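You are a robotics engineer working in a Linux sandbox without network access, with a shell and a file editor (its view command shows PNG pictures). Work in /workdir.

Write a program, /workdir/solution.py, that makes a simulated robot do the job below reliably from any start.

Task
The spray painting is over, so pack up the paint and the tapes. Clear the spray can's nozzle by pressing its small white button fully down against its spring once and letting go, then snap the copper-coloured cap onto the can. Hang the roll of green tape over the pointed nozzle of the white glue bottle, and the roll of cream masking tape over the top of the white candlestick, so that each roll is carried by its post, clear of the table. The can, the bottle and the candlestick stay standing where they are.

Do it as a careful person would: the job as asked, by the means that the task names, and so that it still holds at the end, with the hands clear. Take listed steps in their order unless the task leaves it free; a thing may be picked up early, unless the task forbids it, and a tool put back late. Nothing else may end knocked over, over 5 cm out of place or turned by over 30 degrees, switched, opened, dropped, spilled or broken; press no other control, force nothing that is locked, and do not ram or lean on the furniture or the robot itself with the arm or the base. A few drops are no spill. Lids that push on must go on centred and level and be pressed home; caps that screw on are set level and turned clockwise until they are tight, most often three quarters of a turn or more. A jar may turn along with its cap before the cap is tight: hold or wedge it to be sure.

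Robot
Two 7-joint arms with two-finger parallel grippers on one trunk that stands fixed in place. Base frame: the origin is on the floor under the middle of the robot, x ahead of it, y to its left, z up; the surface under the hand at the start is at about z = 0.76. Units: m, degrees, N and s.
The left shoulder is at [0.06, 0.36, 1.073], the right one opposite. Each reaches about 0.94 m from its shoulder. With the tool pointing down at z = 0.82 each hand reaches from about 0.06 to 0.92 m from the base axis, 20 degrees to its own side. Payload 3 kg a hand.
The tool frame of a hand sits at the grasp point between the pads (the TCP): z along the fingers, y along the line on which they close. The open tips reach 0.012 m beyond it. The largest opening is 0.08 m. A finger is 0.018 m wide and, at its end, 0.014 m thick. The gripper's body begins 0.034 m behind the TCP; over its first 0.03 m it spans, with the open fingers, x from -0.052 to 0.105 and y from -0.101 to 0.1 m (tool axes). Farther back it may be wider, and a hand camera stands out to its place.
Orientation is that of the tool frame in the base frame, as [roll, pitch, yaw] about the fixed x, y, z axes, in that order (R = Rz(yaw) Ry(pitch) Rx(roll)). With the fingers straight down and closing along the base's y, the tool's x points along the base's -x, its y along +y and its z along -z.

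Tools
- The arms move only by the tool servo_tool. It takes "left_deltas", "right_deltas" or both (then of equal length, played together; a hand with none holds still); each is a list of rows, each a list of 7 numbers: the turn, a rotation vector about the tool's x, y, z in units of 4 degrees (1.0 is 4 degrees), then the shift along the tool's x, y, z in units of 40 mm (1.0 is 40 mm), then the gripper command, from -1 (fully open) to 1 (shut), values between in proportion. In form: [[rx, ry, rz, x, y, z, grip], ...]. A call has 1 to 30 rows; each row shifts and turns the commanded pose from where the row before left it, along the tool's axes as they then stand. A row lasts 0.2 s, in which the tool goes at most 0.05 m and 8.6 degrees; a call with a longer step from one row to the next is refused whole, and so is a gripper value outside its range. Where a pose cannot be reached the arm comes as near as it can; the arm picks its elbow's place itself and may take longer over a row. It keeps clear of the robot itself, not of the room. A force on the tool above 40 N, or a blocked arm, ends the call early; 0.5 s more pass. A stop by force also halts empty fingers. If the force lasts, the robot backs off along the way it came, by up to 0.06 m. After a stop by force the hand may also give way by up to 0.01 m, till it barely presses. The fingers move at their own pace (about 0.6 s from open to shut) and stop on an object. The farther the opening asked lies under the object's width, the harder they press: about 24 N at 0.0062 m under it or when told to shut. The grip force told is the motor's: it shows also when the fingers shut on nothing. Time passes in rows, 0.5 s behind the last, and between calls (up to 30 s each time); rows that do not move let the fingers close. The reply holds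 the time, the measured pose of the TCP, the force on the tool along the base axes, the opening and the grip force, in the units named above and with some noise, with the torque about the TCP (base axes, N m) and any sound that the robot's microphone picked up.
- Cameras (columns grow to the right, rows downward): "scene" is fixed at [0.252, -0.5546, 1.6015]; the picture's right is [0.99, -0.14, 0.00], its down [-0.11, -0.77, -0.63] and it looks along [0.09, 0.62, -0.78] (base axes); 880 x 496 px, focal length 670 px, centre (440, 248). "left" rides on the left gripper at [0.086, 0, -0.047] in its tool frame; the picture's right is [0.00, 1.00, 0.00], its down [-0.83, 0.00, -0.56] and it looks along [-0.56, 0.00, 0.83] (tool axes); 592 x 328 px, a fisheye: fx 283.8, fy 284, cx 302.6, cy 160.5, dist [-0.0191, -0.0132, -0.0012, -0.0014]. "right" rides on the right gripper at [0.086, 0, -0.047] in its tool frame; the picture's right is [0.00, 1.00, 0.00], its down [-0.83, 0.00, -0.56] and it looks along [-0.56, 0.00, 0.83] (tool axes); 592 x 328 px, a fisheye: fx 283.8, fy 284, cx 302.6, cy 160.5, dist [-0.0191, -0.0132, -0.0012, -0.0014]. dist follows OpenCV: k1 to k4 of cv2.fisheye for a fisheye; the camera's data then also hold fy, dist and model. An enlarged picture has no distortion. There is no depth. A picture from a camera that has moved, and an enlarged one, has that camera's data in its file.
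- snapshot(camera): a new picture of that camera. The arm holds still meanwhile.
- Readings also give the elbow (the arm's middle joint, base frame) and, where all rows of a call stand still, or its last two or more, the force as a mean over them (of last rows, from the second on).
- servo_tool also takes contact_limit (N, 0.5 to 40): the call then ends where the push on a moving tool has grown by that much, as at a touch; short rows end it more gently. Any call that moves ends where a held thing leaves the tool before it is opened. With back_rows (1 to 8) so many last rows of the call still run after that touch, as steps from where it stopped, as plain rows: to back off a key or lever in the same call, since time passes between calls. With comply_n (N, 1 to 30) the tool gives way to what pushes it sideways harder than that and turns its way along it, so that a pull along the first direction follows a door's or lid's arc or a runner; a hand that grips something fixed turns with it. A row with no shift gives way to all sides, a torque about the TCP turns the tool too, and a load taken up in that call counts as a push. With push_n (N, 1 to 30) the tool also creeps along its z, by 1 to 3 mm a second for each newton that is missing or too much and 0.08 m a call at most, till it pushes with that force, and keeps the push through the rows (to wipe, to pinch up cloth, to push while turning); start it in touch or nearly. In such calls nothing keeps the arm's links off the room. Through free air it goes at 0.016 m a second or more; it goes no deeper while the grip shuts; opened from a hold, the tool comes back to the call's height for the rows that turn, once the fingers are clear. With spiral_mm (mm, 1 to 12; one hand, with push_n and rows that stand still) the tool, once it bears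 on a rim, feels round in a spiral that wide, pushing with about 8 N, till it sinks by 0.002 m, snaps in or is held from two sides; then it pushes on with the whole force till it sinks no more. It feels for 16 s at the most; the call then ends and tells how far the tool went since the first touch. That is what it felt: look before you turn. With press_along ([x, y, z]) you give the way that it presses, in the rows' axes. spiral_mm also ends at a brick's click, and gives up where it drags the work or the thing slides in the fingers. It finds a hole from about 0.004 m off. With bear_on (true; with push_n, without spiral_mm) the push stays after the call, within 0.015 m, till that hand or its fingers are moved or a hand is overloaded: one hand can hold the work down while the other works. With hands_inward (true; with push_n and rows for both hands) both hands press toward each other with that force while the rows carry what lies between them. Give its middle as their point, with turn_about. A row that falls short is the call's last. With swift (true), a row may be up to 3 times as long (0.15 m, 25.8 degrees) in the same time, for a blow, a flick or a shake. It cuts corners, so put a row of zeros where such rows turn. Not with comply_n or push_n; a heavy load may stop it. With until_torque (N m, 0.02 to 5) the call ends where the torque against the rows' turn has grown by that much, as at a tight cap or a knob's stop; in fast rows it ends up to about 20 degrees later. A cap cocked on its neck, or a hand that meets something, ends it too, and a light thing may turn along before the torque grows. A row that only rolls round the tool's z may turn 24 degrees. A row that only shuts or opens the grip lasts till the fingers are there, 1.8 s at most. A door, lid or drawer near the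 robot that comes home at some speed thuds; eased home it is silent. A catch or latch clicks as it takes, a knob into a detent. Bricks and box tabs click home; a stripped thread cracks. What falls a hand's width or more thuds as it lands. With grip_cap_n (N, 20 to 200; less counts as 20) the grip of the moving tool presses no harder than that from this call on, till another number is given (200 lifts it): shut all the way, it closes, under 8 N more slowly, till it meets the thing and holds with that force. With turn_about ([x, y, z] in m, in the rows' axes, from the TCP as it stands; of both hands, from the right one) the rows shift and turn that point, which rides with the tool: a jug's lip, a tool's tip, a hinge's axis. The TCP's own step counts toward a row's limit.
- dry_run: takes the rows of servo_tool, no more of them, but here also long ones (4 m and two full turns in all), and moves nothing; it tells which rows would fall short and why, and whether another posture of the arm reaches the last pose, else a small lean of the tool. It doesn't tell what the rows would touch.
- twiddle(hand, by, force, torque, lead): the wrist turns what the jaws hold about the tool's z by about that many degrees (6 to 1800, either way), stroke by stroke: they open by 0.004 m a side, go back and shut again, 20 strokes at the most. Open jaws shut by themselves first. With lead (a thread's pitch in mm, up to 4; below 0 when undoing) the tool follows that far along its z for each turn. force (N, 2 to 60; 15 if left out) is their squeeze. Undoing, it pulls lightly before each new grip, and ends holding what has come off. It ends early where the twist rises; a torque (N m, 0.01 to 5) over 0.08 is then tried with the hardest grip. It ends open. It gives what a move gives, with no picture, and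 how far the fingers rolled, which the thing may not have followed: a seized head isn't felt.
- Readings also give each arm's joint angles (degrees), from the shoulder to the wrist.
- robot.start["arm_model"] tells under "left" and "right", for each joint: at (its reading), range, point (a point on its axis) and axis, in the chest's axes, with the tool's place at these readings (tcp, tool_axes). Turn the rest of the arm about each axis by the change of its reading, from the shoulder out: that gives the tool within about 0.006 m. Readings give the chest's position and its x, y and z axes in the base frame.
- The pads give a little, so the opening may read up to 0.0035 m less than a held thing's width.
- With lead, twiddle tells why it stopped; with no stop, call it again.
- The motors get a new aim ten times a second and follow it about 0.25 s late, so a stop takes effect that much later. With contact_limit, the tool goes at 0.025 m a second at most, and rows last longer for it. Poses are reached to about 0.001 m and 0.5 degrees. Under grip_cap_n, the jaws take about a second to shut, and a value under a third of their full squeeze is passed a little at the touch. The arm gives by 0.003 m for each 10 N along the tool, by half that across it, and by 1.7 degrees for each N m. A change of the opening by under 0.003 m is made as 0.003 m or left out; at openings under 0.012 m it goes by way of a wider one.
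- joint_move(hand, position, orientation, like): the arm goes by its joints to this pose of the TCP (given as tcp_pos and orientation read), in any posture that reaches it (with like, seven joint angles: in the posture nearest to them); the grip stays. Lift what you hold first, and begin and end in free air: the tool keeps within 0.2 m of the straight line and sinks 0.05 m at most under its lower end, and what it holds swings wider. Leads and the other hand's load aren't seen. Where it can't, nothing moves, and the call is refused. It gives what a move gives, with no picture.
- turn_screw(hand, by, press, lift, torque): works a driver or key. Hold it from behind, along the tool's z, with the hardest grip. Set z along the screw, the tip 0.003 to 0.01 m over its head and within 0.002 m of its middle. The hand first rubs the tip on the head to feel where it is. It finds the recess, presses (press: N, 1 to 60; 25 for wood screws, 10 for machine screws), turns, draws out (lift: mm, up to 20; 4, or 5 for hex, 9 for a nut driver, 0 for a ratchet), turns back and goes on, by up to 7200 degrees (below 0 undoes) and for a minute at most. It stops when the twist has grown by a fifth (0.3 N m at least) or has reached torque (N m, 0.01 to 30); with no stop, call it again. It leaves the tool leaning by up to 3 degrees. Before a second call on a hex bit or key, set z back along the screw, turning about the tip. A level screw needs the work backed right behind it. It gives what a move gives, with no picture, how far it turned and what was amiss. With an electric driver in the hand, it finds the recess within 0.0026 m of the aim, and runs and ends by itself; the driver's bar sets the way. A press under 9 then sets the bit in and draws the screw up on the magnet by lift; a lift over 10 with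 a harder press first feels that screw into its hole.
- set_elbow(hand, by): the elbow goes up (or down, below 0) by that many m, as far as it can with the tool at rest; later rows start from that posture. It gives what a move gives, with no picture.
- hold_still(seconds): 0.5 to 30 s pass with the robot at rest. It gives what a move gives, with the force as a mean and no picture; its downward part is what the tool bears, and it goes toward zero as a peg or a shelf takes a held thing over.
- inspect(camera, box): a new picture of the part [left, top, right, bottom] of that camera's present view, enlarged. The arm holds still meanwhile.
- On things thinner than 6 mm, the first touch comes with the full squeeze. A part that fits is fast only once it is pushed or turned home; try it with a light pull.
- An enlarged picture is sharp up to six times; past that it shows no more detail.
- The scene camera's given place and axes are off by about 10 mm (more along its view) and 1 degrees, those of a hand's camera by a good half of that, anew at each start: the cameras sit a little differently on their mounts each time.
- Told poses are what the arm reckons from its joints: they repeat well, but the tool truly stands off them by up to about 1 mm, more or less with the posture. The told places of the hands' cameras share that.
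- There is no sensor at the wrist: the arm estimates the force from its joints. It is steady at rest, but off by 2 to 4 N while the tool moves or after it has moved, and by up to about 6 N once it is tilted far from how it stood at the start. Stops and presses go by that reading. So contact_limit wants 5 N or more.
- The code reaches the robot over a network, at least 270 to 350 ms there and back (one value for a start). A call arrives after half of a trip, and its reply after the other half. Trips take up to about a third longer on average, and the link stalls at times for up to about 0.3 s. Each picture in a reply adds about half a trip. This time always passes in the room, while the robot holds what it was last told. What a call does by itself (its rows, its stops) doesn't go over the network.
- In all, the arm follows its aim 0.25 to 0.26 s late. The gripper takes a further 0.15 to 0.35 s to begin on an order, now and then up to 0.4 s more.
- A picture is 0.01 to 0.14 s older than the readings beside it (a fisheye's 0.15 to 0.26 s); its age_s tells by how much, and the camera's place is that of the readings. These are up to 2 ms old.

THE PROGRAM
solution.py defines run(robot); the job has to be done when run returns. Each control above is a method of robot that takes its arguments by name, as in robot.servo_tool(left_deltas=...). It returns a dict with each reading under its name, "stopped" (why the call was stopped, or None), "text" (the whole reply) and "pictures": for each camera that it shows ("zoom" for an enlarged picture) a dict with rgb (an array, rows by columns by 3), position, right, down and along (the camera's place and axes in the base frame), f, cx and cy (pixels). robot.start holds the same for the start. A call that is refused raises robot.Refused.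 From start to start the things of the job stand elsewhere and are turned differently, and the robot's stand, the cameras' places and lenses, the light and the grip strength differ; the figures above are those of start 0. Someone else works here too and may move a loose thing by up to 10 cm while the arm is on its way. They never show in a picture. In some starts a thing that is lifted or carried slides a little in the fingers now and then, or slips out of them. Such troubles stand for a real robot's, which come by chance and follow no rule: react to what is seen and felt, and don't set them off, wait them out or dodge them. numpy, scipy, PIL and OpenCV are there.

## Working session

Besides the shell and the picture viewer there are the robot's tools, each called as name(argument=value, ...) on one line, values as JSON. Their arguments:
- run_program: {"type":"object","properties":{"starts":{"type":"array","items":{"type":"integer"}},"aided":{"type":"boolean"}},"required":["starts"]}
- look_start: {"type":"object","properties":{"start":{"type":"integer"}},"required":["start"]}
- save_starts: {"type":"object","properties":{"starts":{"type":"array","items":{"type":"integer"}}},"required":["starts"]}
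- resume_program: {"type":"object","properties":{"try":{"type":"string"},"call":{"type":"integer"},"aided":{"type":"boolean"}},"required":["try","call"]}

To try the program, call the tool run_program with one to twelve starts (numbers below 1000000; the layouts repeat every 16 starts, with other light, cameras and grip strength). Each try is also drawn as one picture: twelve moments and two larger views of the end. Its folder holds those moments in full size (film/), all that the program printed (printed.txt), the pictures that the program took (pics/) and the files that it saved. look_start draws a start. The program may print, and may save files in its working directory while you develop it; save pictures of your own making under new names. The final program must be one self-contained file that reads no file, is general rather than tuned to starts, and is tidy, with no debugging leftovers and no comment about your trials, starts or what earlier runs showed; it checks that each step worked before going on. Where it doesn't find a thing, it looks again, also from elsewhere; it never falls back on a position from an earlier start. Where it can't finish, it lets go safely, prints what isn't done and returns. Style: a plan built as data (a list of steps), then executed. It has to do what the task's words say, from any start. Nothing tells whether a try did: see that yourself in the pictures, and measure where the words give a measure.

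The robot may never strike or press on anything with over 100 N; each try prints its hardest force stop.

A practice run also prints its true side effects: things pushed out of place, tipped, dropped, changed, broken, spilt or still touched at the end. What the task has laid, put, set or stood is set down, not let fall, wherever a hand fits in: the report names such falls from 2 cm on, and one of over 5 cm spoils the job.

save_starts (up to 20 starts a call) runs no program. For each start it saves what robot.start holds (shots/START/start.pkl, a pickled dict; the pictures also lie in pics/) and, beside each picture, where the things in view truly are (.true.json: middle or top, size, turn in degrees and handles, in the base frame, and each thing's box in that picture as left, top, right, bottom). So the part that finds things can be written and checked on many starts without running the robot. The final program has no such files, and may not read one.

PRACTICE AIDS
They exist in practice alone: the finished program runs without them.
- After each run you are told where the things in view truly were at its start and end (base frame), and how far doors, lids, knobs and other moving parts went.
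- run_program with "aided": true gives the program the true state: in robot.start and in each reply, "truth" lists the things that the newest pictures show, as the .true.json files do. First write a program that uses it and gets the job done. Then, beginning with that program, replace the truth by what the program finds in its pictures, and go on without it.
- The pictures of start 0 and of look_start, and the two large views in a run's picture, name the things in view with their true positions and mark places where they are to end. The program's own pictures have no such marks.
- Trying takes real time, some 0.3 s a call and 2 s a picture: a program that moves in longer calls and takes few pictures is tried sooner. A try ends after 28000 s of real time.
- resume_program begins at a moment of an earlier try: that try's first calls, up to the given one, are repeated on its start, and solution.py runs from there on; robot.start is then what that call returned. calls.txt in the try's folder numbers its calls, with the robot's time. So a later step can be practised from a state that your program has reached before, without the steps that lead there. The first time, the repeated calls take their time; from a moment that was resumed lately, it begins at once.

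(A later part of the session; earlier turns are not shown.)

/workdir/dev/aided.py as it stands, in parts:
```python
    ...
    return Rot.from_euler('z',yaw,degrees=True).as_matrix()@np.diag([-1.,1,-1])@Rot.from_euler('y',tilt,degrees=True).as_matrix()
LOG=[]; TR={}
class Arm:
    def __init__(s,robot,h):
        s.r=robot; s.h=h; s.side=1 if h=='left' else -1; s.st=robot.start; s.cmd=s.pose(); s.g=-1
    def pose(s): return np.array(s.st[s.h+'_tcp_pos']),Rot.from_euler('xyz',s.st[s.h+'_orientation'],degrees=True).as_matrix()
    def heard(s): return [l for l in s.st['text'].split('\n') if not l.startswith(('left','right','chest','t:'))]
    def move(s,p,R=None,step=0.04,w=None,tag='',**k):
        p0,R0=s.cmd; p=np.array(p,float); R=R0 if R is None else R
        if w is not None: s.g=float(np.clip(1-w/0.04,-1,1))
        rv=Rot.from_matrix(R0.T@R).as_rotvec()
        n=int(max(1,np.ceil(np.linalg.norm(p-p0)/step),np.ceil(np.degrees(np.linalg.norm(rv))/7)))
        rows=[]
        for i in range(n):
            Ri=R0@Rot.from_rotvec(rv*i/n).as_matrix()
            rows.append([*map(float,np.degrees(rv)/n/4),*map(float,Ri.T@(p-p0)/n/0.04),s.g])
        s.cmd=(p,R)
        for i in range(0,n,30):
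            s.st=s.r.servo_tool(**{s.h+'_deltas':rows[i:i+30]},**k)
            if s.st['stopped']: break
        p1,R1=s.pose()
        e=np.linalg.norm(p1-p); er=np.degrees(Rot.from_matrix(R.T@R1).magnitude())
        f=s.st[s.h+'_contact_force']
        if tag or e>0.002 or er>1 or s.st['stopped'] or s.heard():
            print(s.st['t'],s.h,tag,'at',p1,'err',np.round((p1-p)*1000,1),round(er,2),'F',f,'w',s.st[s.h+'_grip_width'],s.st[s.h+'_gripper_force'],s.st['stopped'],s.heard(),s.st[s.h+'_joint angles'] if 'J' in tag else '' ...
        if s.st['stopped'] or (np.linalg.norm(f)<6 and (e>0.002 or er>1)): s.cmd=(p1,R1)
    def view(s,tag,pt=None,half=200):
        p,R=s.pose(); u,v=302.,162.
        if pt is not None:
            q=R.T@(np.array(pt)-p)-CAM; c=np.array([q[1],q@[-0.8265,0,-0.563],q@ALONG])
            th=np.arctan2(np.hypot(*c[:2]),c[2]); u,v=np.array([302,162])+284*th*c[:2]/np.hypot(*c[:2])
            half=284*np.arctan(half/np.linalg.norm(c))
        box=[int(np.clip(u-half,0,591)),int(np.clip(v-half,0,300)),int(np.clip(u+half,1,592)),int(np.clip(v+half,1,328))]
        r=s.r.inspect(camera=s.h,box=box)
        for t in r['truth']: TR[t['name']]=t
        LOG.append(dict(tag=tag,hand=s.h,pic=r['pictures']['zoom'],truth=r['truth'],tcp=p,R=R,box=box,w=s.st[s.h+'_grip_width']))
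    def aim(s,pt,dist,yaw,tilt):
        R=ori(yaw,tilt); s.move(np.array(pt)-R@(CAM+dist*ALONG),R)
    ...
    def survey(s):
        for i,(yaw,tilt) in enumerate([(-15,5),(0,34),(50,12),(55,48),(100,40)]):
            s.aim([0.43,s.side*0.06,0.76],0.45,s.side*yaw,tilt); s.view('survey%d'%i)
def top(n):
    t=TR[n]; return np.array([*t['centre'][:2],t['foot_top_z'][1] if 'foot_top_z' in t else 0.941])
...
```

View /workdir/dev/s.png

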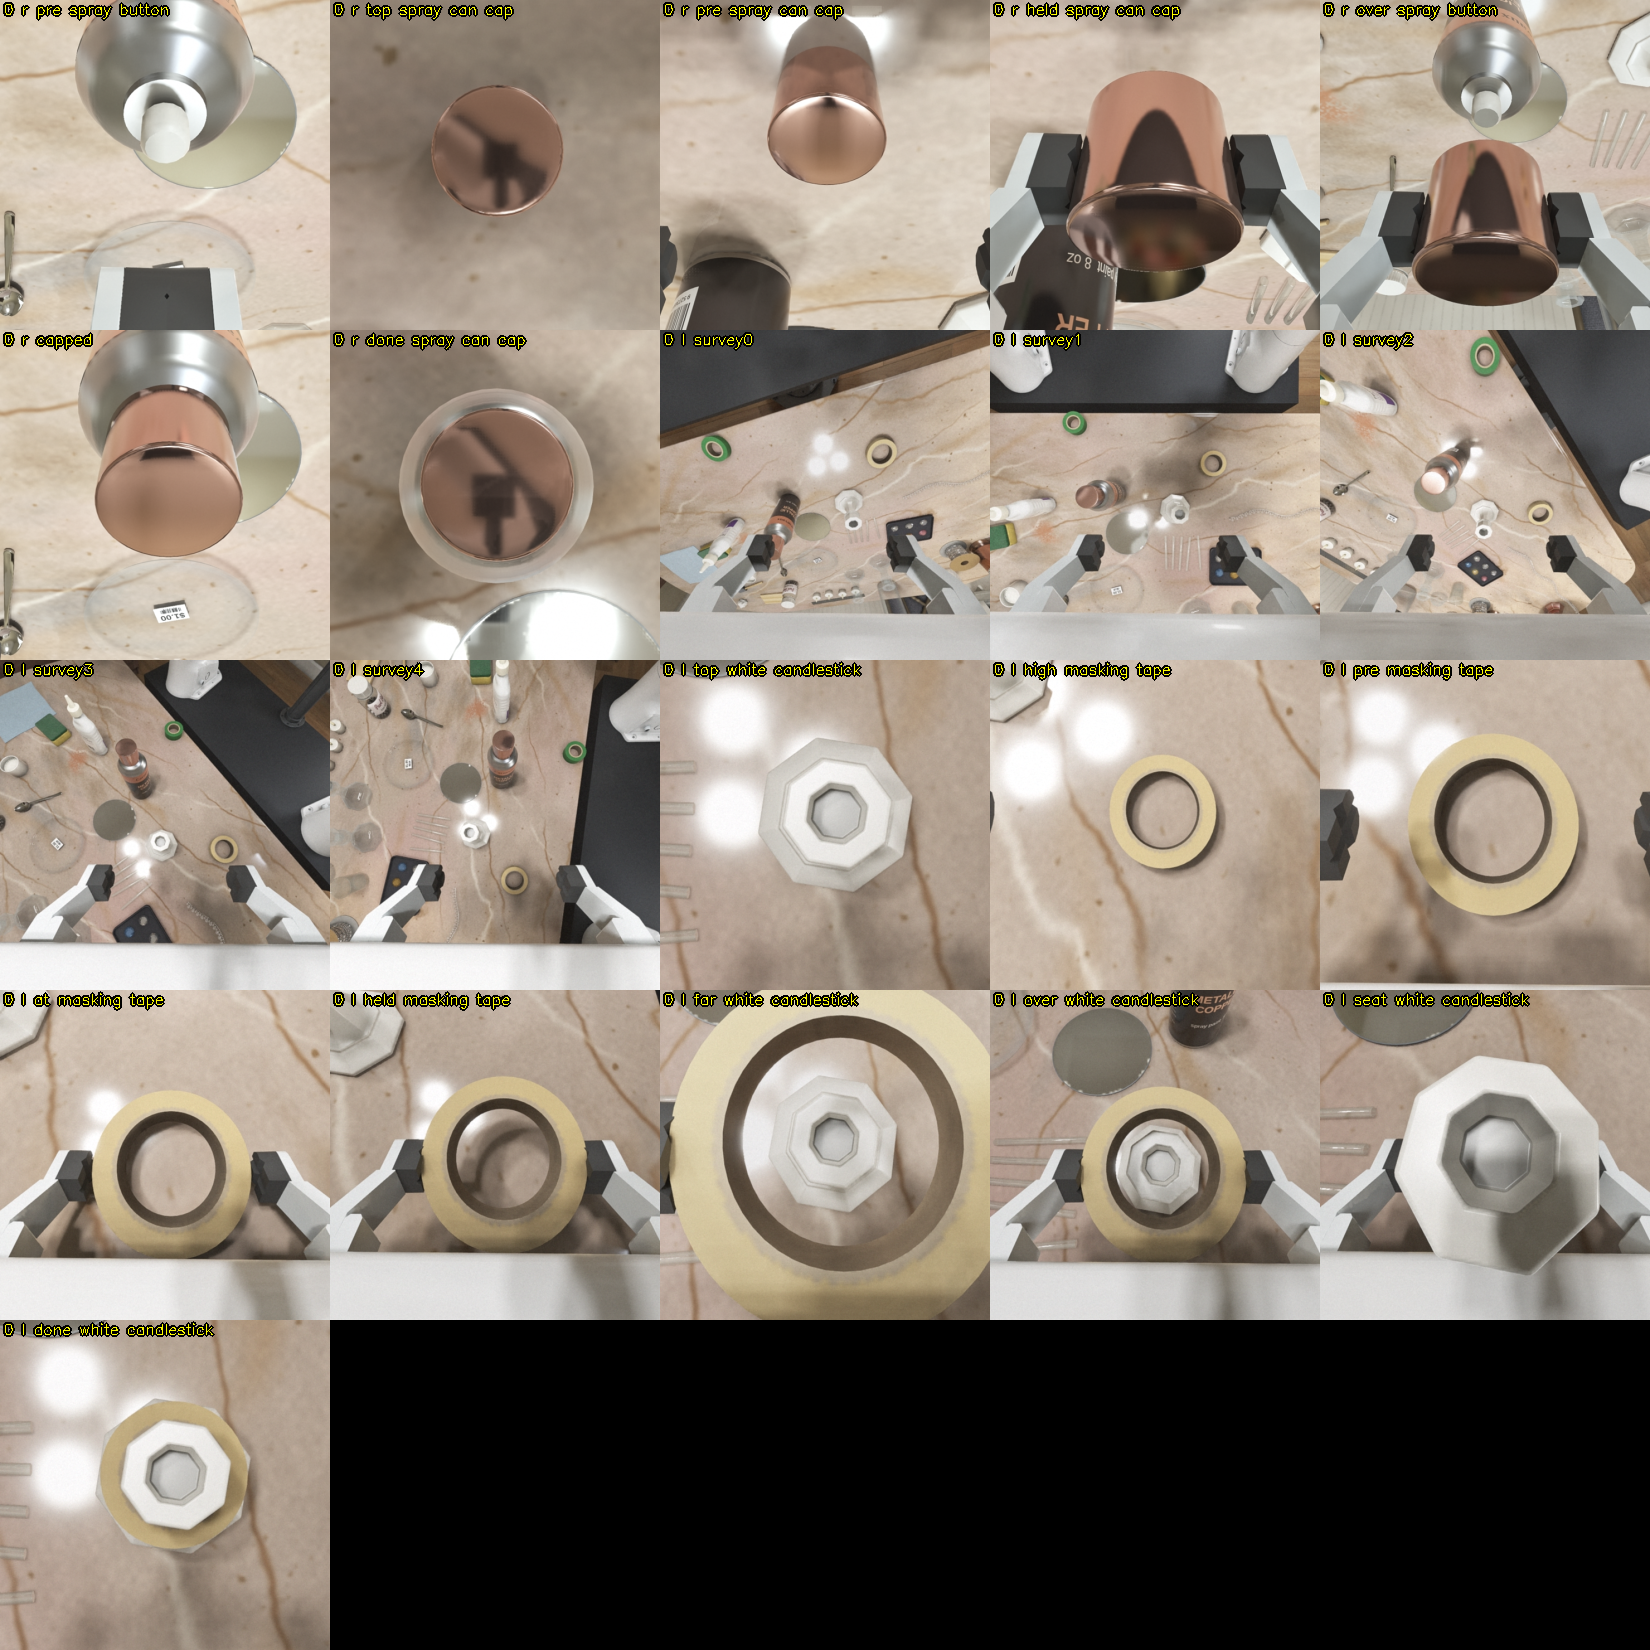

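```bash
cd /workdir; cat > dev/kin.py <<'E'
import numpy as np, pickle, json
from scipy.spatial.transform import Rotation as Rot
UP=np.array([0,0,1.])
def ori(yaw=0,tilt=0):
    return Rot.from_euler('z',yaw,degrees=True).as_matrix()@np.diag([-1.,1,-1])@Rot.from_euler('y',tilt,degrees=True).as_matrix()
REST=np.radians([10,-10,10,130,0,70,15])
class Chain:
    def __init__(s,start,hand):
        m=start['arm_model'][hand]; chest=np.array(start['chest position'])
        s.at=np.radians(m['at']); s.lo,s.hi=np.radians(m['range']).T
        s.pts=np.array(m['point'])+chest; s.ax=np.array(m['axis']); s.ax/=np.linalg.norm(s.ax,axis=1)[:,None]
        s.tcp=np.array(m['tcp'])+chest; s.R=np.array(m['tool_axes']).T
    def fk(s,q):
        Rs=Rot.from_rotvec(s.ax*(q-s.at)[:,None]).as_matrix()
        R=np.eye(3); t=np.zeros(3); P=[];A=[]
        for Ri,p,a in zip(Rs,s.pts,s.ax):
            P.append(R@p+t); A.append(R@a)
            t=t+R@(p-Ri@p); R=R@Ri
        return R@s.tcp+t,R@s.R,np.array(P),np.array(A)
    def ik(s,p,R,q):
        for _ in range(40):
            p0,R0,P,A=s.fk(q)
            e=np.r_[p-p0,0.3*Rot.from_matrix(R@R0.T).as_rotvec()]
            if np.linalg.norm(e)<5e-4: return q
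            J=np.vstack([np.cross(A,p0-P).T,0.3*A.T])
            dq=J.T@np.linalg.solve(J@J.T+1e-4*np.eye(6),e)
            q=q+dq*min(1,0.25/np.abs(dq).max())
        return None
    def margin(s,q): return np.degrees(np.minimum(q-s.lo,s.hi-q)).min()
HAND=np.array([[0,y,z,r] for y in(-.085,-.045,0,.045,.085) for z,r in((-.053,.021),(-.08,.027),(-.11,.027))]+
  [[0,s*y,z,.014] for s in(-1,1) for y,z in((.047,0),(.052,-.022))]+
  [[-.04,0,-.063,.028],[.09,0,-.067,.025],[.055,0,-.08,.015],[0,0,-.135,.052],[0,.05,-.135,.045],[0,-.05,-.135,.045],[0,0,-.19,.052],[0,0,-.25,.05]])
def balls(c,q):
    p,R,P,A=c.fk(q)
    b=[np.c_[HAND[:,:3]@R.T+p,HAND[:,3]]]
    W,E=P[5],P[3]
    b.append([[*(W+(E-W)*f+A[5]*d),.055] for f in(0,.2,.4,.7) for d in(-.07,0,.07)])
    return np.vstack(b)
def gap(b,obs):
    g=1
    for x,y,r,top in obs:
        d=np.hypot(np.maximum(np.hypot(b[:,0]-x,b[:,1]-y)-r,0),np.maximum(b[:,2]-top,0))-b[:,3]
        g=min(g,d.min())
    return g
if __name__=='__main__':
  import sys
  name,hand,tilts=('insulating tape','right',[35,48]) if sys.argv[1]=='g' else ('masking tape','left',[55])
  side=1 if hand=='left' else -1
  for s in range(16):
    st=pickle.load(open(f'shots/{s}/start.pkl','rb')); th={}
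    for c in ['scene','left','right']:
        for t in json.load(open(f'shots/{s}/pics/000_{c}.true.json'))['things']: th[t['name']]=np.array(t['centre'])
    c=Chain(st,hand); g=th[name]
    obs=[(*th['copper spray can'][:2],.033,.952),(*th['glue bottle'][:2],.033,.87),(*th['glue bottle'][:2],.015,.935),(*th['white candlestick'][:2],.045,.785),(*th['white candlestick'][:2],.022,.866)]
    for tilt in tilts:
      out=[]
      for yaw in range(-90,166,15):
        q=np.radians(st[hand+'_joint angles'])
        for f in np.linspace(0,1,6):
            q=c.ik(np.array([0.5,side*0.15,1.05]),ori(side*yaw*f,tilt),q) if q is not None else None
        m=99;G=1
        for z in(1.02,.94,.86,.78):
            if q is None: break
            q=c.ik(np.array([g[0],g[1],z]),ori(side*yaw,tilt),q)
            if q is None: break
            m=min(m,c.margin(q)); G=min(G,gap(balls(c,q),obs))
        if q is not None and m>3 and G>0.005: out.append('%d:%d/%d'%(yaw,m,G*1000))
      print(s,g[:2],tilt,' '.join(out))
E
time python3 dev/kin.py g; python3 dev/kin.py m
```

```text
0 [ 0.238 -0.181] 35 -90:10/70 -75:13/68 -60:14/54 -45:15/27 -30:14/16 -15:13/26 0:11/53 15:8/63 30:4/65
0 [ 0.238 -0.181] 48 -90:18/45 -75:21/26 -60:23/24 0:18/34 15:14/12 30:10/17 45:4/53
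1 [ 0.381 -0.085] 35 75:20/7 90:17/30 105:14/37 120:10/30
1 [ 0.381 -0.085] 48 75:20/15 90:16/30 105:13/39 120:9/49
2 [ 0.346 -0.277] 35 -90:11/40 -75:15/37 -60:19/35 -45:21/33 -30:23/17 -15:23/23 0:22/36 15:21/37 30:18/37 45:15/47 60:11/62 75:7/79
2 [ 0.346 -0.277] 48 -90:17/37 -75:22/19 0:31/13 15:29/20 30:26/29 45:22/47 60:16/66 75:10/84 90:3/107
3 [ 0.311 -0.094] 35 15:26/11 30:22/26 45:18/44 60:13/66 75:9/86 90:6/82 105:3/77
3 [ 0.311 -0.094] 48 15:33/6 30:27/11 45:21/48 60:15/67 75:9/76 90:4/91
4 [ 0.496 -0.208] 35 60:39/5 75:33/24 90:28/47 105:24/62 120:21/55 135:15/50
4 [ 0.496 -0.208] 48 60:43/9 75:36/31 90:29/53 105:24/62 120:20/73 135:19/74
5 [ 0.375 -0.23 ] 35 15:28/11 30:24/10 45:21/24 60:17/22 75:12/23 90:7/29 105:3/44
5 [ 0.375 -0.23 ] 48 75:14/12 90:8/29 105:3/47
6 [ 0.336 -0.105] 35 75:12/13 90:8/36 105:6/52 120:3/47
6 [ 0.336 -0.105] 48 75:12/20 90:7/44 105:4/52 120:4/63
7 [ 0.28  -0.215] 35 -90:10/35 -75:13/23 -60:15/20 -45:16/16 15:12/18 30:9/23 45:5/25
7 [ 0.28  -0.215] 48 -90:17/34 -75:21/7 30:15/10 45:10/22 60:4/40
8 [ 0.358 -0.139] 35 -90:30/26 -45:37/9 -30:37/23 -15:36/14 0:33/26 15:30/31 30:26/34 45:22/34 60:17/47 75:12/64 90:8/82 105:6/103 120:3/113
8 [ 0.358 -0.139] 48 -90:38/11 15:38/9 30:32/20 45:26/30 60:20/48 75:13/67 90:8/87 105:4/111
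9 [ 0.346 -0.075] 35 60:20/22 75:16/45 90:13/50 105:10/43 120:3/39
9 [ 0.346 -0.075] 48 45:28/6 60:21/29 75:16/46 90:11/55 105:9/63
10 [ 0.329 -0.238] 35 -90:13/108 -75:17/104 -60:20/74 -45:22/56 -30:23/56 -15:22/73 0:21/80 15:19/83 30:16/104 45:12/110 60:9/112 75:3/119
10 [ 0.329 -0.238] 48 -90:19/89 -75:25/78 -60:28/43 -45:31/11 -30:32/10 -15:31/41 0:30/29 15:27/36 30:23/71 45:18/93 60:12/102 75:6/117
11 [ 0.339 -0.115] 35 30:25/8 45:21/25 60:16/27 75:11/27 90:8/30 105:5/28 120:3/28
11 [ 0.339 -0.115] 48 60:18/12 75:12/20 90:7/39 105:3/52
12 [ 0.366 -0.21 ] 35 60:16/10 75:11/32 90:6/54
12 [ 0.366 -0.21 ] 48 60:19/16 75:13/39 90:7/54
13 [ 0.319 -0.251] 35 -90:10/26 -75:14/7 -30:20/14 -15:20/27 0:19/30 15:17/38 30:14/53 45:11/68 60:7/81
13 [ 0.319 -0.251] 48 -90:16/6 0:27/21 15:25/38 30:21/52 45:17/65 60:11/83 75:5/102
14 [ 0.344 -0.295] 35 -90:9/5 -45:19/10 -30:21/13 -15:22/12 15:20/13 30:18/13 45:15/16 60:11/15 75:7/29
14 [ 0.344 -0.295] 48 60:16/11 75:10/30 90:4/49
15 [ 0.388 -0.192] 35 -90:27/13 75:15/18 90:10/36 105:7/57 120:4/78
15 [ 0.388 -0.192] 48 75:17/22 90:11/42 105:6/65
0 [0.355 0.218] 55 30:32/18 45:26/28 60:19/46 75:12/68 90:5/76
1 [0.304 0.147] 55 -90:34/40 -75:39/27 0:36/7 15:31/33 30:25/45 45:19/53 60:12/63 75:5/77
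2 [0.412 0.102] 55 90:19/8 105:15/14 120:14/23
3 [0.377 0.292] 55 0:42/8 15:40/19 30:36/31 45:31/51 60:25/70 75:18/79 90:11/90 105:4/102
4 [0.489 0.231] 55 15:56/12 30:59/23 45:52/41 60:44/61 75:36/69 90:29/80 105:22/92 120:18/104 135:16/100
5 [0.33 0.15] 55 -90:36/6 60:16/10 75:9/25 90:3/46
6 [0.347 0.255] 55 -90:22/56 -75:29/40 -60:33/36 -45:37/20 0:37/32 15:34/42 30:30/52 45:25/61 60:18/74 75:11/93 90:4/115
7 [0.282 0.085] 55 -90:43/80 -75:47/50 -60:48/17 -45:48/21 -30:46/55 -15:43/21 0:38/16 15:32/43 30:26/71 45:18/79 60:12/88 75:5/103
8 [0.395 0.306] 55 -30:44/9 -15:45/18 0:45/30 15:43/40 30:40/51 45:35/68 60:29/90 75:22/105 90:15/115 105:8/127
9 [0.307 0.289] 55 -90:13/65 -75:19/25 -60:23/16 -45:27/36 -30:29/17 -15:29/31 0:28/71 15:26/82 30:23/90 45:18/101 60:13/117 75:6/136
10 [0.442 0.13 ] 55 75:29/8 90:22/26 105:17/33 120:16/43 135:3/55
11 [0.323 0.26 ] 55 -60:29/12 -15:34/29 0:32/39 15:30/51 30:26/59 45:20/72 60:14/90 75:7/112
12 [0.453 0.171] 55 15:58/12 30:53/22 45:46/41 60:38/60 75:30/68 90:23/79 105:17/91 120:15/104 135:11/99
13 [0.336 0.217] 55 -90:26/19 -75:32/7 0:37/13 15:33/24 30:29/36 45:23/46 60:16/65 75:9/88
14 [0.307 0.162] 55 -90:32/46 -75:36/14 -60:39/18 -45:41/34 -30:40/10 0:35/14 15:31/35 30:25/49 45:18/55 60:11/68 75:4/82
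15 [0.376 0.268] 55 -90:25/20 30:36/10 45:30/23 60:24/34 75:17/53 90:10/75 105:3/83
real	0m4.120s
user	0m4.007s
sys	0m0.122s
```

```bash
cd /workdir; python3 - <<'E'
k=open('dev/kin.py').read(); k=k[k.index('REST='):k.index("if __name__")]
a=open('dev/aided.py').read(); a=a[:a.index('def top(n)')]
a=a.replace("LOG=[]; TR={}",k+"LOG=[]; TR={}").replace("s.cmd=s.pose(); s.g=-1","s.cmd=s.pose(); s.g=-1; s.c=Chain(robot.start,h)")
a=a.replace("s.st['stopped'],s.heard()","(s.st['stopped'] or '')[:70],[h[:90] for h in s.heard() if not h.startswith('stopped')]")
a=a.replace("box=[int(","if pt is None: u,v,half=302,130,170\n        box=[int(")
a+='''
    def trial(s,way,obs):
        q=np.radians(s.st[s.h+'_joint angles']); p0,R0=s.cmd; m=99;G=1
        for p,R in way:
            rv=Rot.from_matrix(R0.T@R).as_rotvec()
            n=int(max(1,np.ceil(np.linalg.norm(p-p0)/0.06),np.ceil(np.linalg.norm(rv)/0.35)))
            for f in np.arange(1,n+1)/n:
                q=s.c.ik(p0+(p-p0)*f,R0@Rot.from_rotvec(rv*f).as_matrix(),q)
                if q is None: return -99,-1,None
                m=min(m,s.c.margin(q)); G=min(G,gap(balls(s.c,q),obs))
            p0,R0=p,R
        return m,G,q
    def choose(s,fn,tilts,skip,pref):
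        obs=[]
        for n,sol in {'copper spray can':[(.033,.952)],'glue bottle':[(.033,.87),(.015,.935)],'white candlestick':[(.045,.785),(.022,.866)]}.items():
            if n not in skip and n in TR: obs+=[(*TR[n]['centre'][:2],r,t) for r,t in sol]
        best=None
        for tilt in tilts:
            for yaw in range(-90,151,15):
                m,G,q=s.trial(fn(s.side*yaw,tilt),obs)
                sc=min(m/15,G/0.03,1)-0.002*abs(yaw-pref)
                if best is None or sc>best[0]: best=(sc,s.side*yaw,tilt,m,G,q)
        print('choose',np.round(best[:5],3),np.round(np.degrees(best[5])))
        return best[1],best[2]
def top(n):
    t=TR[n]; return np.array([*t['centre'][:2],t['foot_top_z'][1] if 'foot_top_z' in t else 0.941])
def show(n): t=TR[n]; print('   ',n,t['centre'],t.get('tilt'),t.get('foot_top_z'))
def fwd(yaw): return -np.array([np.cos(np.radians(yaw)),np.sin(np.radians(yaw)),0])
H=1.02; XY=np.array([1,1,0.])
def pick(a,n,tilts,ahead,zg,pref):
    for k in range(4):
        c=top(n)
        yaw,tilt=a.choose(lambda y,t:[(c*XY-fwd(y)*ahead+UP*z,ori(y,t)) for z in(H,zg)],tilts,[],pref)
        R=ori(yaw,tilt); o=c*XY-fwd(yaw)*ahead
        def moved(tag,half):
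            a.view(tag+' '+n,c,half)
            if np.linalg.norm(c-top(n))>0.002:
                print('MOVED',tag,n,c,top(n)); a.move(a.cmd[0]*XY+UP*H); a.view('seek '+n); return True
        a.move(o+UP*H,R,w=0.08)
        if moved('high',0.08): continue
        a.move(o+UP*(zg+0.06))
        if moved('pre',0.06): continue
        a.move(o+UP*(zg+0.028))
        a.move(o+UP*zg,contact_limit=8,tag='down J')
        if moved('at',0.05): continue
        a.move(a.cmd[0],w=0,grip_cap_n=40,tag='grip')
        a.move(o+UP*(zg+0.04),step=0.015,tag='lift'); a.view('low '+n,a.cmd[0],0.05); show(n)
        if a.st[a.h+'_grip_width']>0.03:
            a.move(o+UP*H,step=0.03,tag='up'); a.view('held '+n,a.cmd[0],0.05); show(n)
            print('in hand',np.round(np.array(TR[n]['centre'])-a.pose()[0],4))
        if a.st[a.h+'_grip_width']>0.03: return yaw,tilt
        print('LOST',n); a.move(o+UP*H,w=0.08); a.view('seek '+n); show(n)
    raise RuntimeError('no pick')
def push(a,force,depth):
    f0=a.st[a.h+'_contact_force'][2]; p0=a.pose()[0]; z0=a.cmd[0][2]
    while True:
        f=a.st[a.h+'_contact_force'][2]-f0
        if f>force or z0-a.cmd[0][2]>depth or a.st['stopped']: break
        a.move(a.cmd[0]-UP*np.clip((force+1-f)/3000,0.001,0.006)-0.7*(a.pose()[0]-p0)*XY*(f>5),step=0.002,tag='push')
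        print('     button',[t['now'] for t in a.st['truth'] if 'button' in t['name']])
def hang(a,ring,post,tilts,ahead,zg,zend):
    yaw,tilt=pick(a,ring,tilts,ahead,zg,75)
    t=top(post)
    yaw,tilt=a.choose(lambda y,tl:[(t*XY-fwd(y)*b+UP*z,ori(y,tl)) for b,z in((0.11,H),(ahead,H),(ahead,zend))],[tilt],[post],75)
    R=ori(yaw,tilt)
    a.move(t*XY-fwd(yaw)*0.11+UP*H,R,step=0.03,tag='carry'); a.view('aside '+post,t,0.05)
    if np.linalg.norm(t-top(post))>0.002: print('MOVED',post,t,top(post))
    t=top(post)
    a.move(t-fwd(yaw)*ahead+UP*0.04,step=0.03,tag='over')
    a.view('over '+ring,a.cmd[0],0.05); show(ring); show(post)
    if a.st[a.h+'_grip_width']<0.03: print('LOST in carry'); a.move(a.cmd[0]*XY+UP*1.1,w=0.08); a.view('seek '+ring); show(ring); return
    off=np.array(TR[ring]['centre'])-a.pose()[0]; print('in hand',np.round(off,4))
    t=top(post)
    a.move(t*XY-off*XY+UP*a.cmd[0][2])
    a.move(a.cmd[0]*XY+UP*zend,step=0.004,contact_limit=6,tag='thread J')
    a.view('seat '+post,a.cmd[0],0.06); show(ring); show(post)
    a.move(a.cmd[0],w=0.08,tag='open')
    a.move(a.cmd[0]-R[:,2]*0.06,step=0.015)
    a.move(a.cmd[0]*XY+UP*H)
    a.move(t*XY-fwd(yaw)*0.03+UP*H); a.view('done '+post,top(post),0.06); show(ring); show(post)
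def run(robot):
    try: job(robot)
    finally: pickle.dump(LOG,open('log.pkl','wb'))
def job(robot):
    L,Rr=Arm(robot,'left'),Arm(robot,'right'); a=Rr
    L.move([0.45,0.42,1.15]); a.survey()
    B='spray button'; C='spray can cap'
    for n in('white candlestick','glue bottle',B):
        a.aim(top(n)*XY+UP*0.92,0.2,-30,34); a.view('top '+n,top(n),0.05)
    a.move(top(B)+UP*0.06,ori(),w=0); a.view('pre '+B,top(B),0.045)
    a.move(top(B)+UP*0.016)
    push(a,26,0.025)
    a.move(top(B)*XY+UP*H,w=0.08,tag='up')
    yaw,tilt=pick(a,C,[0],0,0.782,0)
    t=top(B)
    a.move(t*XY+UP*H,ori(),step=0.03,tag='carry'); a.view('over '+B,top(B),0.045);a.view('over '+C,a.cmd[0],0.045); show(C)
    if a.st[a.h+'_grip_width']>0.03:
        off=np.array(TR[C]['centre'])-a.pose()[0]; print('in hand',np.round(off,4))
        t=top(B)*XY-off
        a.move(t+UP*0.965); a.move(t+UP*0.939,contact_limit=6,tag='near')
        push(a,24,0.02)
        a.move(a.cmd[0],w=0.07,tag='open'); a.move(t*XY+UP*H,w=0.08); a.view('capped',top(B),0.045); show(C)
    else: print('LOST in carry'); a.move(a.cmd[0]*XY+UP*1.1,w=0.08); a.view('seek '+C); show(C)
    hang(a,'insulating tape','glue bottle',[45],0.004,0.777,0.86)
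    a.move([0.45,-0.42,1.15],ori(-30,20)); L.survey()
    hang(L,'masking tape','white candlestick',[55],0.0075,0.781,0.80)
    L.move([0.45,0.42,1.15],ori(30,20))
'''
open('dev/aided2.py','w').write(a)
E
cp dev/aided2.py solution.py
```

```text
(no output)
```

run_program(starts=[0,1], aided=true)

```text
start 0: the program ran to its end; ended at 155 s after 109 calls; force stops 0; side effects: none; picture: runs/006_start0/film.png
truly, at the start (base frame, m): spray button middle [0.442, -0.065, 0.934], slid to -0.0 (shut 0.0, open 0.003); copper spray can middle [0.442, -0.065, 0.842], turned -153.0 degrees; insulating tape middle [0.238, -0.181, 0.769], turned -76.0 degrees; glue bottle middle [0.48, -0.273, 0.847], turned -68.0 degrees; masking tape middle [0.355, 0.218, 0.772], turned 37.0 degrees; white candlestick middle [0.487, 0.112, 0.813], turned 58.0 degrees; glue stick middle [0.616, 0.185, 0.764], turned -85.0 degrees; glue stick middle [0.621, 0.152, 0.764], turned -95.0 degrees; glue stick middle [0.62, 0.129, 0.764], turned -94.0 degrees; gem middle [0.632, 0.243, 0.767], turned -83.0 degrees; glue stick middle [0.618, 0.107, 0.764], turned -91.0 degrees; glue stick middle [0.617, 0.086, 0.764], turned -88.0 degrees; gem middle [0.633, 0.29, 0.767], turned -126.0 degrees; gem middle [0.676, 0.244, 0.767], turned -85.0 degrees; gem tray middle [0.655, 0.29, 0.766], turned -90.0 degrees; gem middle [0.681, 0.288, 0.767], turned -125.0 degrees
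truly, at the end (base frame, m): spray button middle [0.443, -0.064, 0.934], slid to -0.0 (shut 0.0, open 0.003); copper spray can middle [0.443, -0.064, 0.842], turned -153.0 degrees; insulating tape middle [0.48, -0.273, 0.89], turned -152.0 degrees; glue bottle middle [0.48, -0.273, 0.847], turned -68.0 degrees; masking tape middle [0.486, 0.11, 0.798], turned 53.0 degrees; white candlestick middle [0.487, 0.112, 0.813], turned 59.0 degrees; cake stand middle [0.564, 0.671, 0.875], turned -90.0 degrees; sponge middle [0.57, -0.41, 0.776]; bead trim middle [0.496, 0.553, 0.772]; spray can cap middle [0.443, -0.064, 0.935], turned -120.0 degrees; gem middle [0.629, 0.336, 0.767], turned -168.0 degrees; gem middle [0.633, 0.29, 0.767], turned -126.0 degrees
truly, parts that move: spray button slides from 0 (shut) to 3 (open) mm: -0 at the start, -0 to 3 on the way, -0 at the end
r at [ 0.4803 -0.2762  0.9749] err [-0.7  0.7 -0.1] 0.22 F [-1.0, -1.2, -0.2] w 0.0595 24.2  [] 
    insulating tape [0.48, -0.273, 0.967] 0 [0.958, 0.977]
    glue bottle [0.48, -0.273, 0.847] 0 [0.76, 0.935]
in hand [-0.0003  0.0032 -0.0079]
96.1 right thread J at [ 0.4809 -0.2761  0.8979] err [ 0.6  0.1 37.9] 0.2 F [-0.2, -0.4, 1.2] w 0.0595 24.1 stopped in row 21 (right hand): the force on the tool changed by as mu [] [-2.3, 7.3, -0.7, 140.4, 50.0, 61.1, 35.4]
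    insulating tape [0.48, -0.273, 0.89] 0 [0.88, 0.9]
    glue bottle [0.48, -0.273, 0.847] 0 [0.76, 0.935]
98.0 right open at [ 0.48   -0.276   0.8979] err [-0.9  0.1  0. ] 0.0 F [0.0, -0.2, 0.6] w 0.08 0.1  [] 
    insulating tape [0.48, -0.273, 0.89] 1 [0.88, 0.9]
    glue bottle [0.48, -0.273, 0.847] 0 [0.76, 0.935]
choose [9.7000e-01 6.0000e+01 5.5000e+01 1.9858e+01 5.2000e-02] [ 14.  23. -10. 147.  61.  63.   9.]
126.6 left down J at [0.3577 0.2235 0.7809] err [-1.  -1.  -0.1] 0.26 F [-1.1, -1.5, -1.7] w 0.08 0.1  [] [13.8, 22.7, -9.2, 147.3, 61.2, 62.7, 9.0]
129.1 left grip at [0.3576 0.2235 0.781 ] err [-1.1 -1.   0. ] 0.23 F [-1.1, -1.5, -1.7] w 0.0707 23.9  [] 
130.5 left lift at [0.3577 0.2237 0.8204] err [-1.  -0.8 -0.6] 0.26 F [-1.4, -2.6, -3.1] w 0.0707 24.2  [] 
    masking tape [0.354, 0.219, 0.812] 0 [0.8, 0.824]
133.2 left up at [0.358 0.224 1.02 ] err [-0.7 -0.5  0. ] 0.26 F [0.5, -1.5, -1.7] w 0.0707 24.3  [] 
    masking tape [0.354, 0.219, 1.011] 0 [0.999, 1.023]
in hand [-0.004 -0.005 -0.009]
choose [ 1.    75.    55.    28.86   0.134] [ 18.  28.  -4. 130.  77.  59.  25.]
135.8 left carry at [0.5153 0.218  1.0195] err [-0.2 -0.3 -0.5] 0.13 F [-0.9, -2.7, -1.4] w 0.0707 24.1  [] 
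138.3 left over at [0.4874 0.1184 0.9057] err [-1.5 -0.8 -0.3] 0.16 F [-0.4, -1.5, -0.8] w 0.0707 23.9  [] 
    masking tape [0.485, 0.113, 0.897] 0 [0.885, 0.909]
    white candlestick [0.487, 0.112, 0.813] 0 [0.76, 0.866]
in hand [-0.0024 -0.0054 -0.0087]
146.1 left thread J at [0.4885 0.1157 0.8065] err [-0.9 -1.7  6.5] 0.12 F [-0.8, -1.2, 0.3] w 0.0707 24.0 stopped in row 27 (left hand): the force on the tool changed by as muc [] [18.8, 27.5, -3.8, 130.6, 76.6, 59.3, 25.7]
    masking tape [0.486, 0.11, 0.798] 2 [0.784, 0.812]
    white candlestick [0.487, 0.112, 0.813] 0 [0.76, 0.866]
147.8 left open at [0.4885 0.1157 0.8065] err [0. 0. 0.] 0.1 F [-1.1, -1.3, 0.2] w 0.08 0.1  [] 
    masking tape [0.486, 0.11, 0.798] 2 [0.784, 0.812]
    white candlestick [0.487, 0.112, 0.813] 0 [0.76, 0.866]

start 1: the program ran to its end; ended at 155 s after 112 calls; force stops 0; side effects: none; picture: runs/006_start1/film.png
truly, at the start (base frame, m): spray button middle [0.484, -0.032, 0.934], slid to -0.0 (shut 0.0, open 0.003); copper spray can middle [0.484, -0.032, 0.842], turned 114.0 degrees; insulating tape middle [0.381, -0.085, 0.769], turned -73.0 degrees; glue bottle middle [0.579, -0.164, 0.847], turned -168.0 degrees; masking tape middle [0.304, 0.147, 0.772], turned 19.0 degrees; white candlestick middle [0.52, 0.1, 0.813], turned -90.0 degrees; sponge middle [0.62, -0.41, 0.776]; round mirror middle [0.61, -0.03, 0.761], turned -90.0 degrees; teaspoon middle [0.77, -0.21, 0.767], turned -10.0 degrees; glaze pot middle [0.78, -0.35, 0.778], turned -90.0 degrees; lid middle [0.91, -0.22, 0.839], turned -90.0 degrees
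truly, at the end (base frame, m): spray button middle [0.483, -0.03, 0.934], slid to -0.0 (shut 0.0, open 0.003); copper spray can middle [0.483, -0.03, 0.842], turned 114.0 degrees; insulating tape middle [0.579, -0.165, 0.89], turned -59.0 degrees; glue bottle middle [0.579, -0.164, 0.847], turned -168.0 degrees; masking tape middle [0.519, 0.099, 0.798], turned 49.0 degrees; white candlestick middle [0.519, 0.1, 0.813], turned -90.0 degrees; cake stand middle [0.614, 0.671, 0.875], turned -90.0 degrees; sponge middle [0.62, -0.41, 0.776]; bead trim middle [0.546, 0.553, 0.772]; spray can cap middle [0.483, -0.03, 0.935], turned -90.0 degrees
truly, parts that move: spray button slides from 0 (shut) to 3 (open) mm: -0 at the start, -0 to 3 on the way, -0 at the end
26.4  [] 
    insulating tape [0.578, -0.164, 0.968] 1 [0.958, 0.977]
    glue bottle [0.579, -0.164, 0.847] 0 [0.76, 0.935]
in hand [-0.0015  0.0051 -0.0065]
96.0 right thread J at [ 0.5806 -0.1694  0.8974] err [ 0.1 -0.3 37.4] 0.13 F [0.1, 0.2, -1.8] w 0.0595 26.3 stopped in row 21 (right hand): the force on the tool changed by as mu [] [7.8, 21.0, 1.0, 120.8, 54.5, 59.3, 45.7]
    insulating tape [0.579, -0.165, 0.89] 1 [0.88, 0.9]
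    glue bottle [0.579, -0.164, 0.847] 0 [0.76, 0.935]
97.9 right open at [ 0.5806 -0.1694  0.8974] err [0. 0. 0.] 0.0 F [-0.1, -0.1, -1.6] w 0.0795 0.1  [] 
    insulating tape [0.579, -0.165, 0.89] 1 [0.88, 0.9]
    glue bottle [0.579, -0.164, 0.847] 0 [0.76, 0.935]
choose [9.4000e-01 4.5000e+01 5.5000e+01 1.9844e+01 5.1000e-02] [ 19.  22.  -0. 148.  59.  60.  10.]
126.0 left down J at [0.3083 0.152  0.781 ] err [-1.  -0.3  0. ] 0.12 F [0.6, 0.3, 0.4] w 0.08 0.0  [] [17.4, 22.0, 1.6, 148.3, 58.2, 59.2, 10.6]
128.4 left grip at [0.3083 0.1521 0.7811] err [-1.  -0.2  0.1] 0.16 F [0.5, 0.2, 0.3] w 0.071 26.0  [] 
129.7 left lift at [0.308  0.1523 0.821 ] err [-1.3 -0.  -0. ] 0.2 F [0.6, -0.3, -1.6] w 0.071 25.7  [] 
    masking tape [0.303, 0.147, 0.812] 0 [0.8, 0.825]
132.3 left up at [0.3086 0.1528 1.0202] err [-0.7  0.5  0.2] 0.21 F [0.0, -1.5, -0.9] w 0.071 25.9  [] 
    masking tape [0.304, 0.148, 1.012] 0 [1.0, 1.024]
in hand [-0.0046 -0.0048 -0.0082]
choose [ 1.    75.    55.    26.768  0.088] [ 15.  32.   0. 124.  74.  58.  29.]
135.5 left carry at [0.5488 0.206  1.0203] err [ 0.3 -0.3  0.3] 0.37 F [-0.3, 0.0, -1.4] w 0.071 26.3  [] 
137.9 left over at [0.5214 0.107  0.9059] err [-0.5 -0.2 -0.1] 0.37 F [0.4, 0.3, 0.0] w 0.071 26.2  [] 
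    masking tape [0.52, 0.1, 0.897] 0 [0.885, 0.909]
    white candlestick [0.52, 0.1, 0.813] 0 [0.76, 0.866]
in hand [-0.0014 -0.007  -0.0089]
145.5 left thread J at [0.5212 0.1058 0.8066] err [-0.2 -1.2  6.6] 0.33 F [0.0, -0.9, 0.8] w 0.0709 25.6 stopped in row 27 (left hand): the force on the tool changed by as muc [] [15.8, 30.8, -0.9, 124.4, 73.9, 59.2, 29.1]
    masking tape [0.519, 0.099, 0.798] 1 [0.785, 0.811]
    white candlestick [0.52, 0.1, 0.813] 0 [0.76, 0.866]
147.3 left open at [0.52   0.1057 0.8067] err [-1.2 -0.1  0.1] 0.1 F [-0.3, -0.4, -0.1] w 0.08 0.2  [] 
    masking tape [0.519, 0.099, 0.798] 1 [0.785, 0.811]
    white candlestick [0.519, 0.1, 0.813] 0 [0.76, 0.866]
154.7 left  at [0.4493 0.418  1.1512] err [-0.7 -2.   1.2] 0.46 F [-1.1, 0.7, -1.0] w 0.08 0.0  []
```

```bash
cd /workdir; python3 - <<'E'
a=open('dev/aided2.py').read()
a=a.replace("    try: job(robot)\n","    import contextlib\n    try:\n        with open('dbg.txt','w') as f, contextlib.redirect_stdout(f): job(robot)\n").replace("0.777,0.86)","0.777,0.896)").replace("0.781,0.80)","0.781,0.8055)")
open('dev/aided2.py','w').write(a)
E
cp dev/aided2.py solution.py; sed -n 1,32p runs/006_start1/printed.txt | cut -c1-200
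```

```text
29.9 right push at [ 0.4848 -0.031   0.9534] err [0.8 1.  2.4] 0.14 F [-2.5, -0.1, 5.5] w 0.0 17.4  [] 
     button [-0.0]
31.5 right push at [ 0.4844 -0.0314  0.9517] err [0.8 0.9 6.7] 0.1 F [-1.2, -1.7, 12.9] w 0.0 18.3  ['heard: click'] 
     button [0.0016]
32.9 right push at [ 0.4845 -0.0309  0.9503] err [ 1.1  1.4 10. ] 0.28 F [-3.1, -3.4, 22.0] w 0.0 18.0  [] 
     button [0.003]
33.9 right push at [ 0.4846 -0.0309  0.9503] err [ 1.4  1.7 11.7] 0.36 F [-4.1, -2.7, 24.0] w 0.0 17.6  [] 
     button [0.003]
34.9 right push at [ 0.4843 -0.0312  0.9502] err [ 1.3  1.8 12.6] 0.36 F [-2.9, -2.7, 25.6] w 0.0 17.8  [] 
     button [0.003]
35.8 right push at [ 0.4846 -0.031   0.9503] err [ 1.7  2.1 13.7] 0.42 F [-5.1, -2.7, 28.8] w 0.0 17.9  [] 
     button [0.003]
37.2 right up at [ 0.4844 -0.0317  1.0199] err [ 0.4  0.3 -0.1] 0.1 F [-1.8, -2.8, -0.2] w 0.08 0.0  [] 
choose [ 1.     0.     0.    27.973  0.035] [ 30.  22.  17. 144. -22.  16.  67.]
44.4 right down J at [ 0.35   -0.0089  0.7817] err [ 0.   1.1 -0.3] 0.1 F [0.3, -2.0, 0.2] w 0.08 0.0  [] [31.8, 21.9, 14.9, 143.6, -20.4, 16.1, 65.3]
46.7 right grip at [ 0.3499 -0.0091  0.7814] err [-0.1  0.9 -0.6] 0.1 F [0.7, -2.0, 0.1] w 0.0419 26.4  [] 
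48.1 right lift at [ 0.3507 -0.0089  0.8213] err [ 0.7  1.1 -0.7] 0.14 F [-0.1, -1.9, -1.5] w 0.0419 26.2  [] 
    spray can cap [0.351, -0.009, 0.817] 0 [0.8, 0.834]
50.7 right up at [ 0.35   -0.0095  1.0198] err [ 0.   0.5 -0.2] 0.14 F [0.3, -1.9, -1.0] w 0.0419 26.0  [] 
    spray can cap [0.35, -0.01, 1.015] 0 [0.998, 1.032]
in hand [ 0.     -0.0005 -0.0048]
53.6 right carry at [ 0.4832 -0.0306  1.0193] err [-0.8  1.4 -0.7] 0.1 F [-0.1, -2.3, -1.1] w 0.0419 26.0  [] 
    spray can cap [0.484, -0.031, 1.015] 0 [0.998, 1.032]
in hand [ 0.0008 -0.0004 -0.0043]
57.5 right near at [ 0.4829 -0.0303  0.943 ] err [-0.3  1.3 -0.3] 0.1 F [-0.8, -1.9, -0.5] w 0.0419 25.9  [] 
59.1 right push at [ 0.4829 -0.0297  0.9408] err [-0.3  1.9  3.5] 0.14 F [-2.3, -3.5, 8.6] w 0.0419 26.2  [] 
     button [-0.0]
60.5 right push at [ 0.4832 -0.0297  0.9399] err [0.  2.3 7.9] 0.14 F [-3.6, -3.8, 16.1] w 0.0419 26.4  ['heard: snap'] 
     button [-0.0]
61.7 right push at [ 0.4829 -0.0297  0.9398] err [-0.1  2.7 10.6] 0.32 F [-3.2, -5.2, 22.0] w 0.0419 26.2  [] 
     button [-0.0]
62.6 right push at [ 0.483  -0.0298  0.9398] err [ 0.   3.1 11.6] 0.42 F [-3.9, -3.3, 23.2] w 0.0419 26.3  [] 
```

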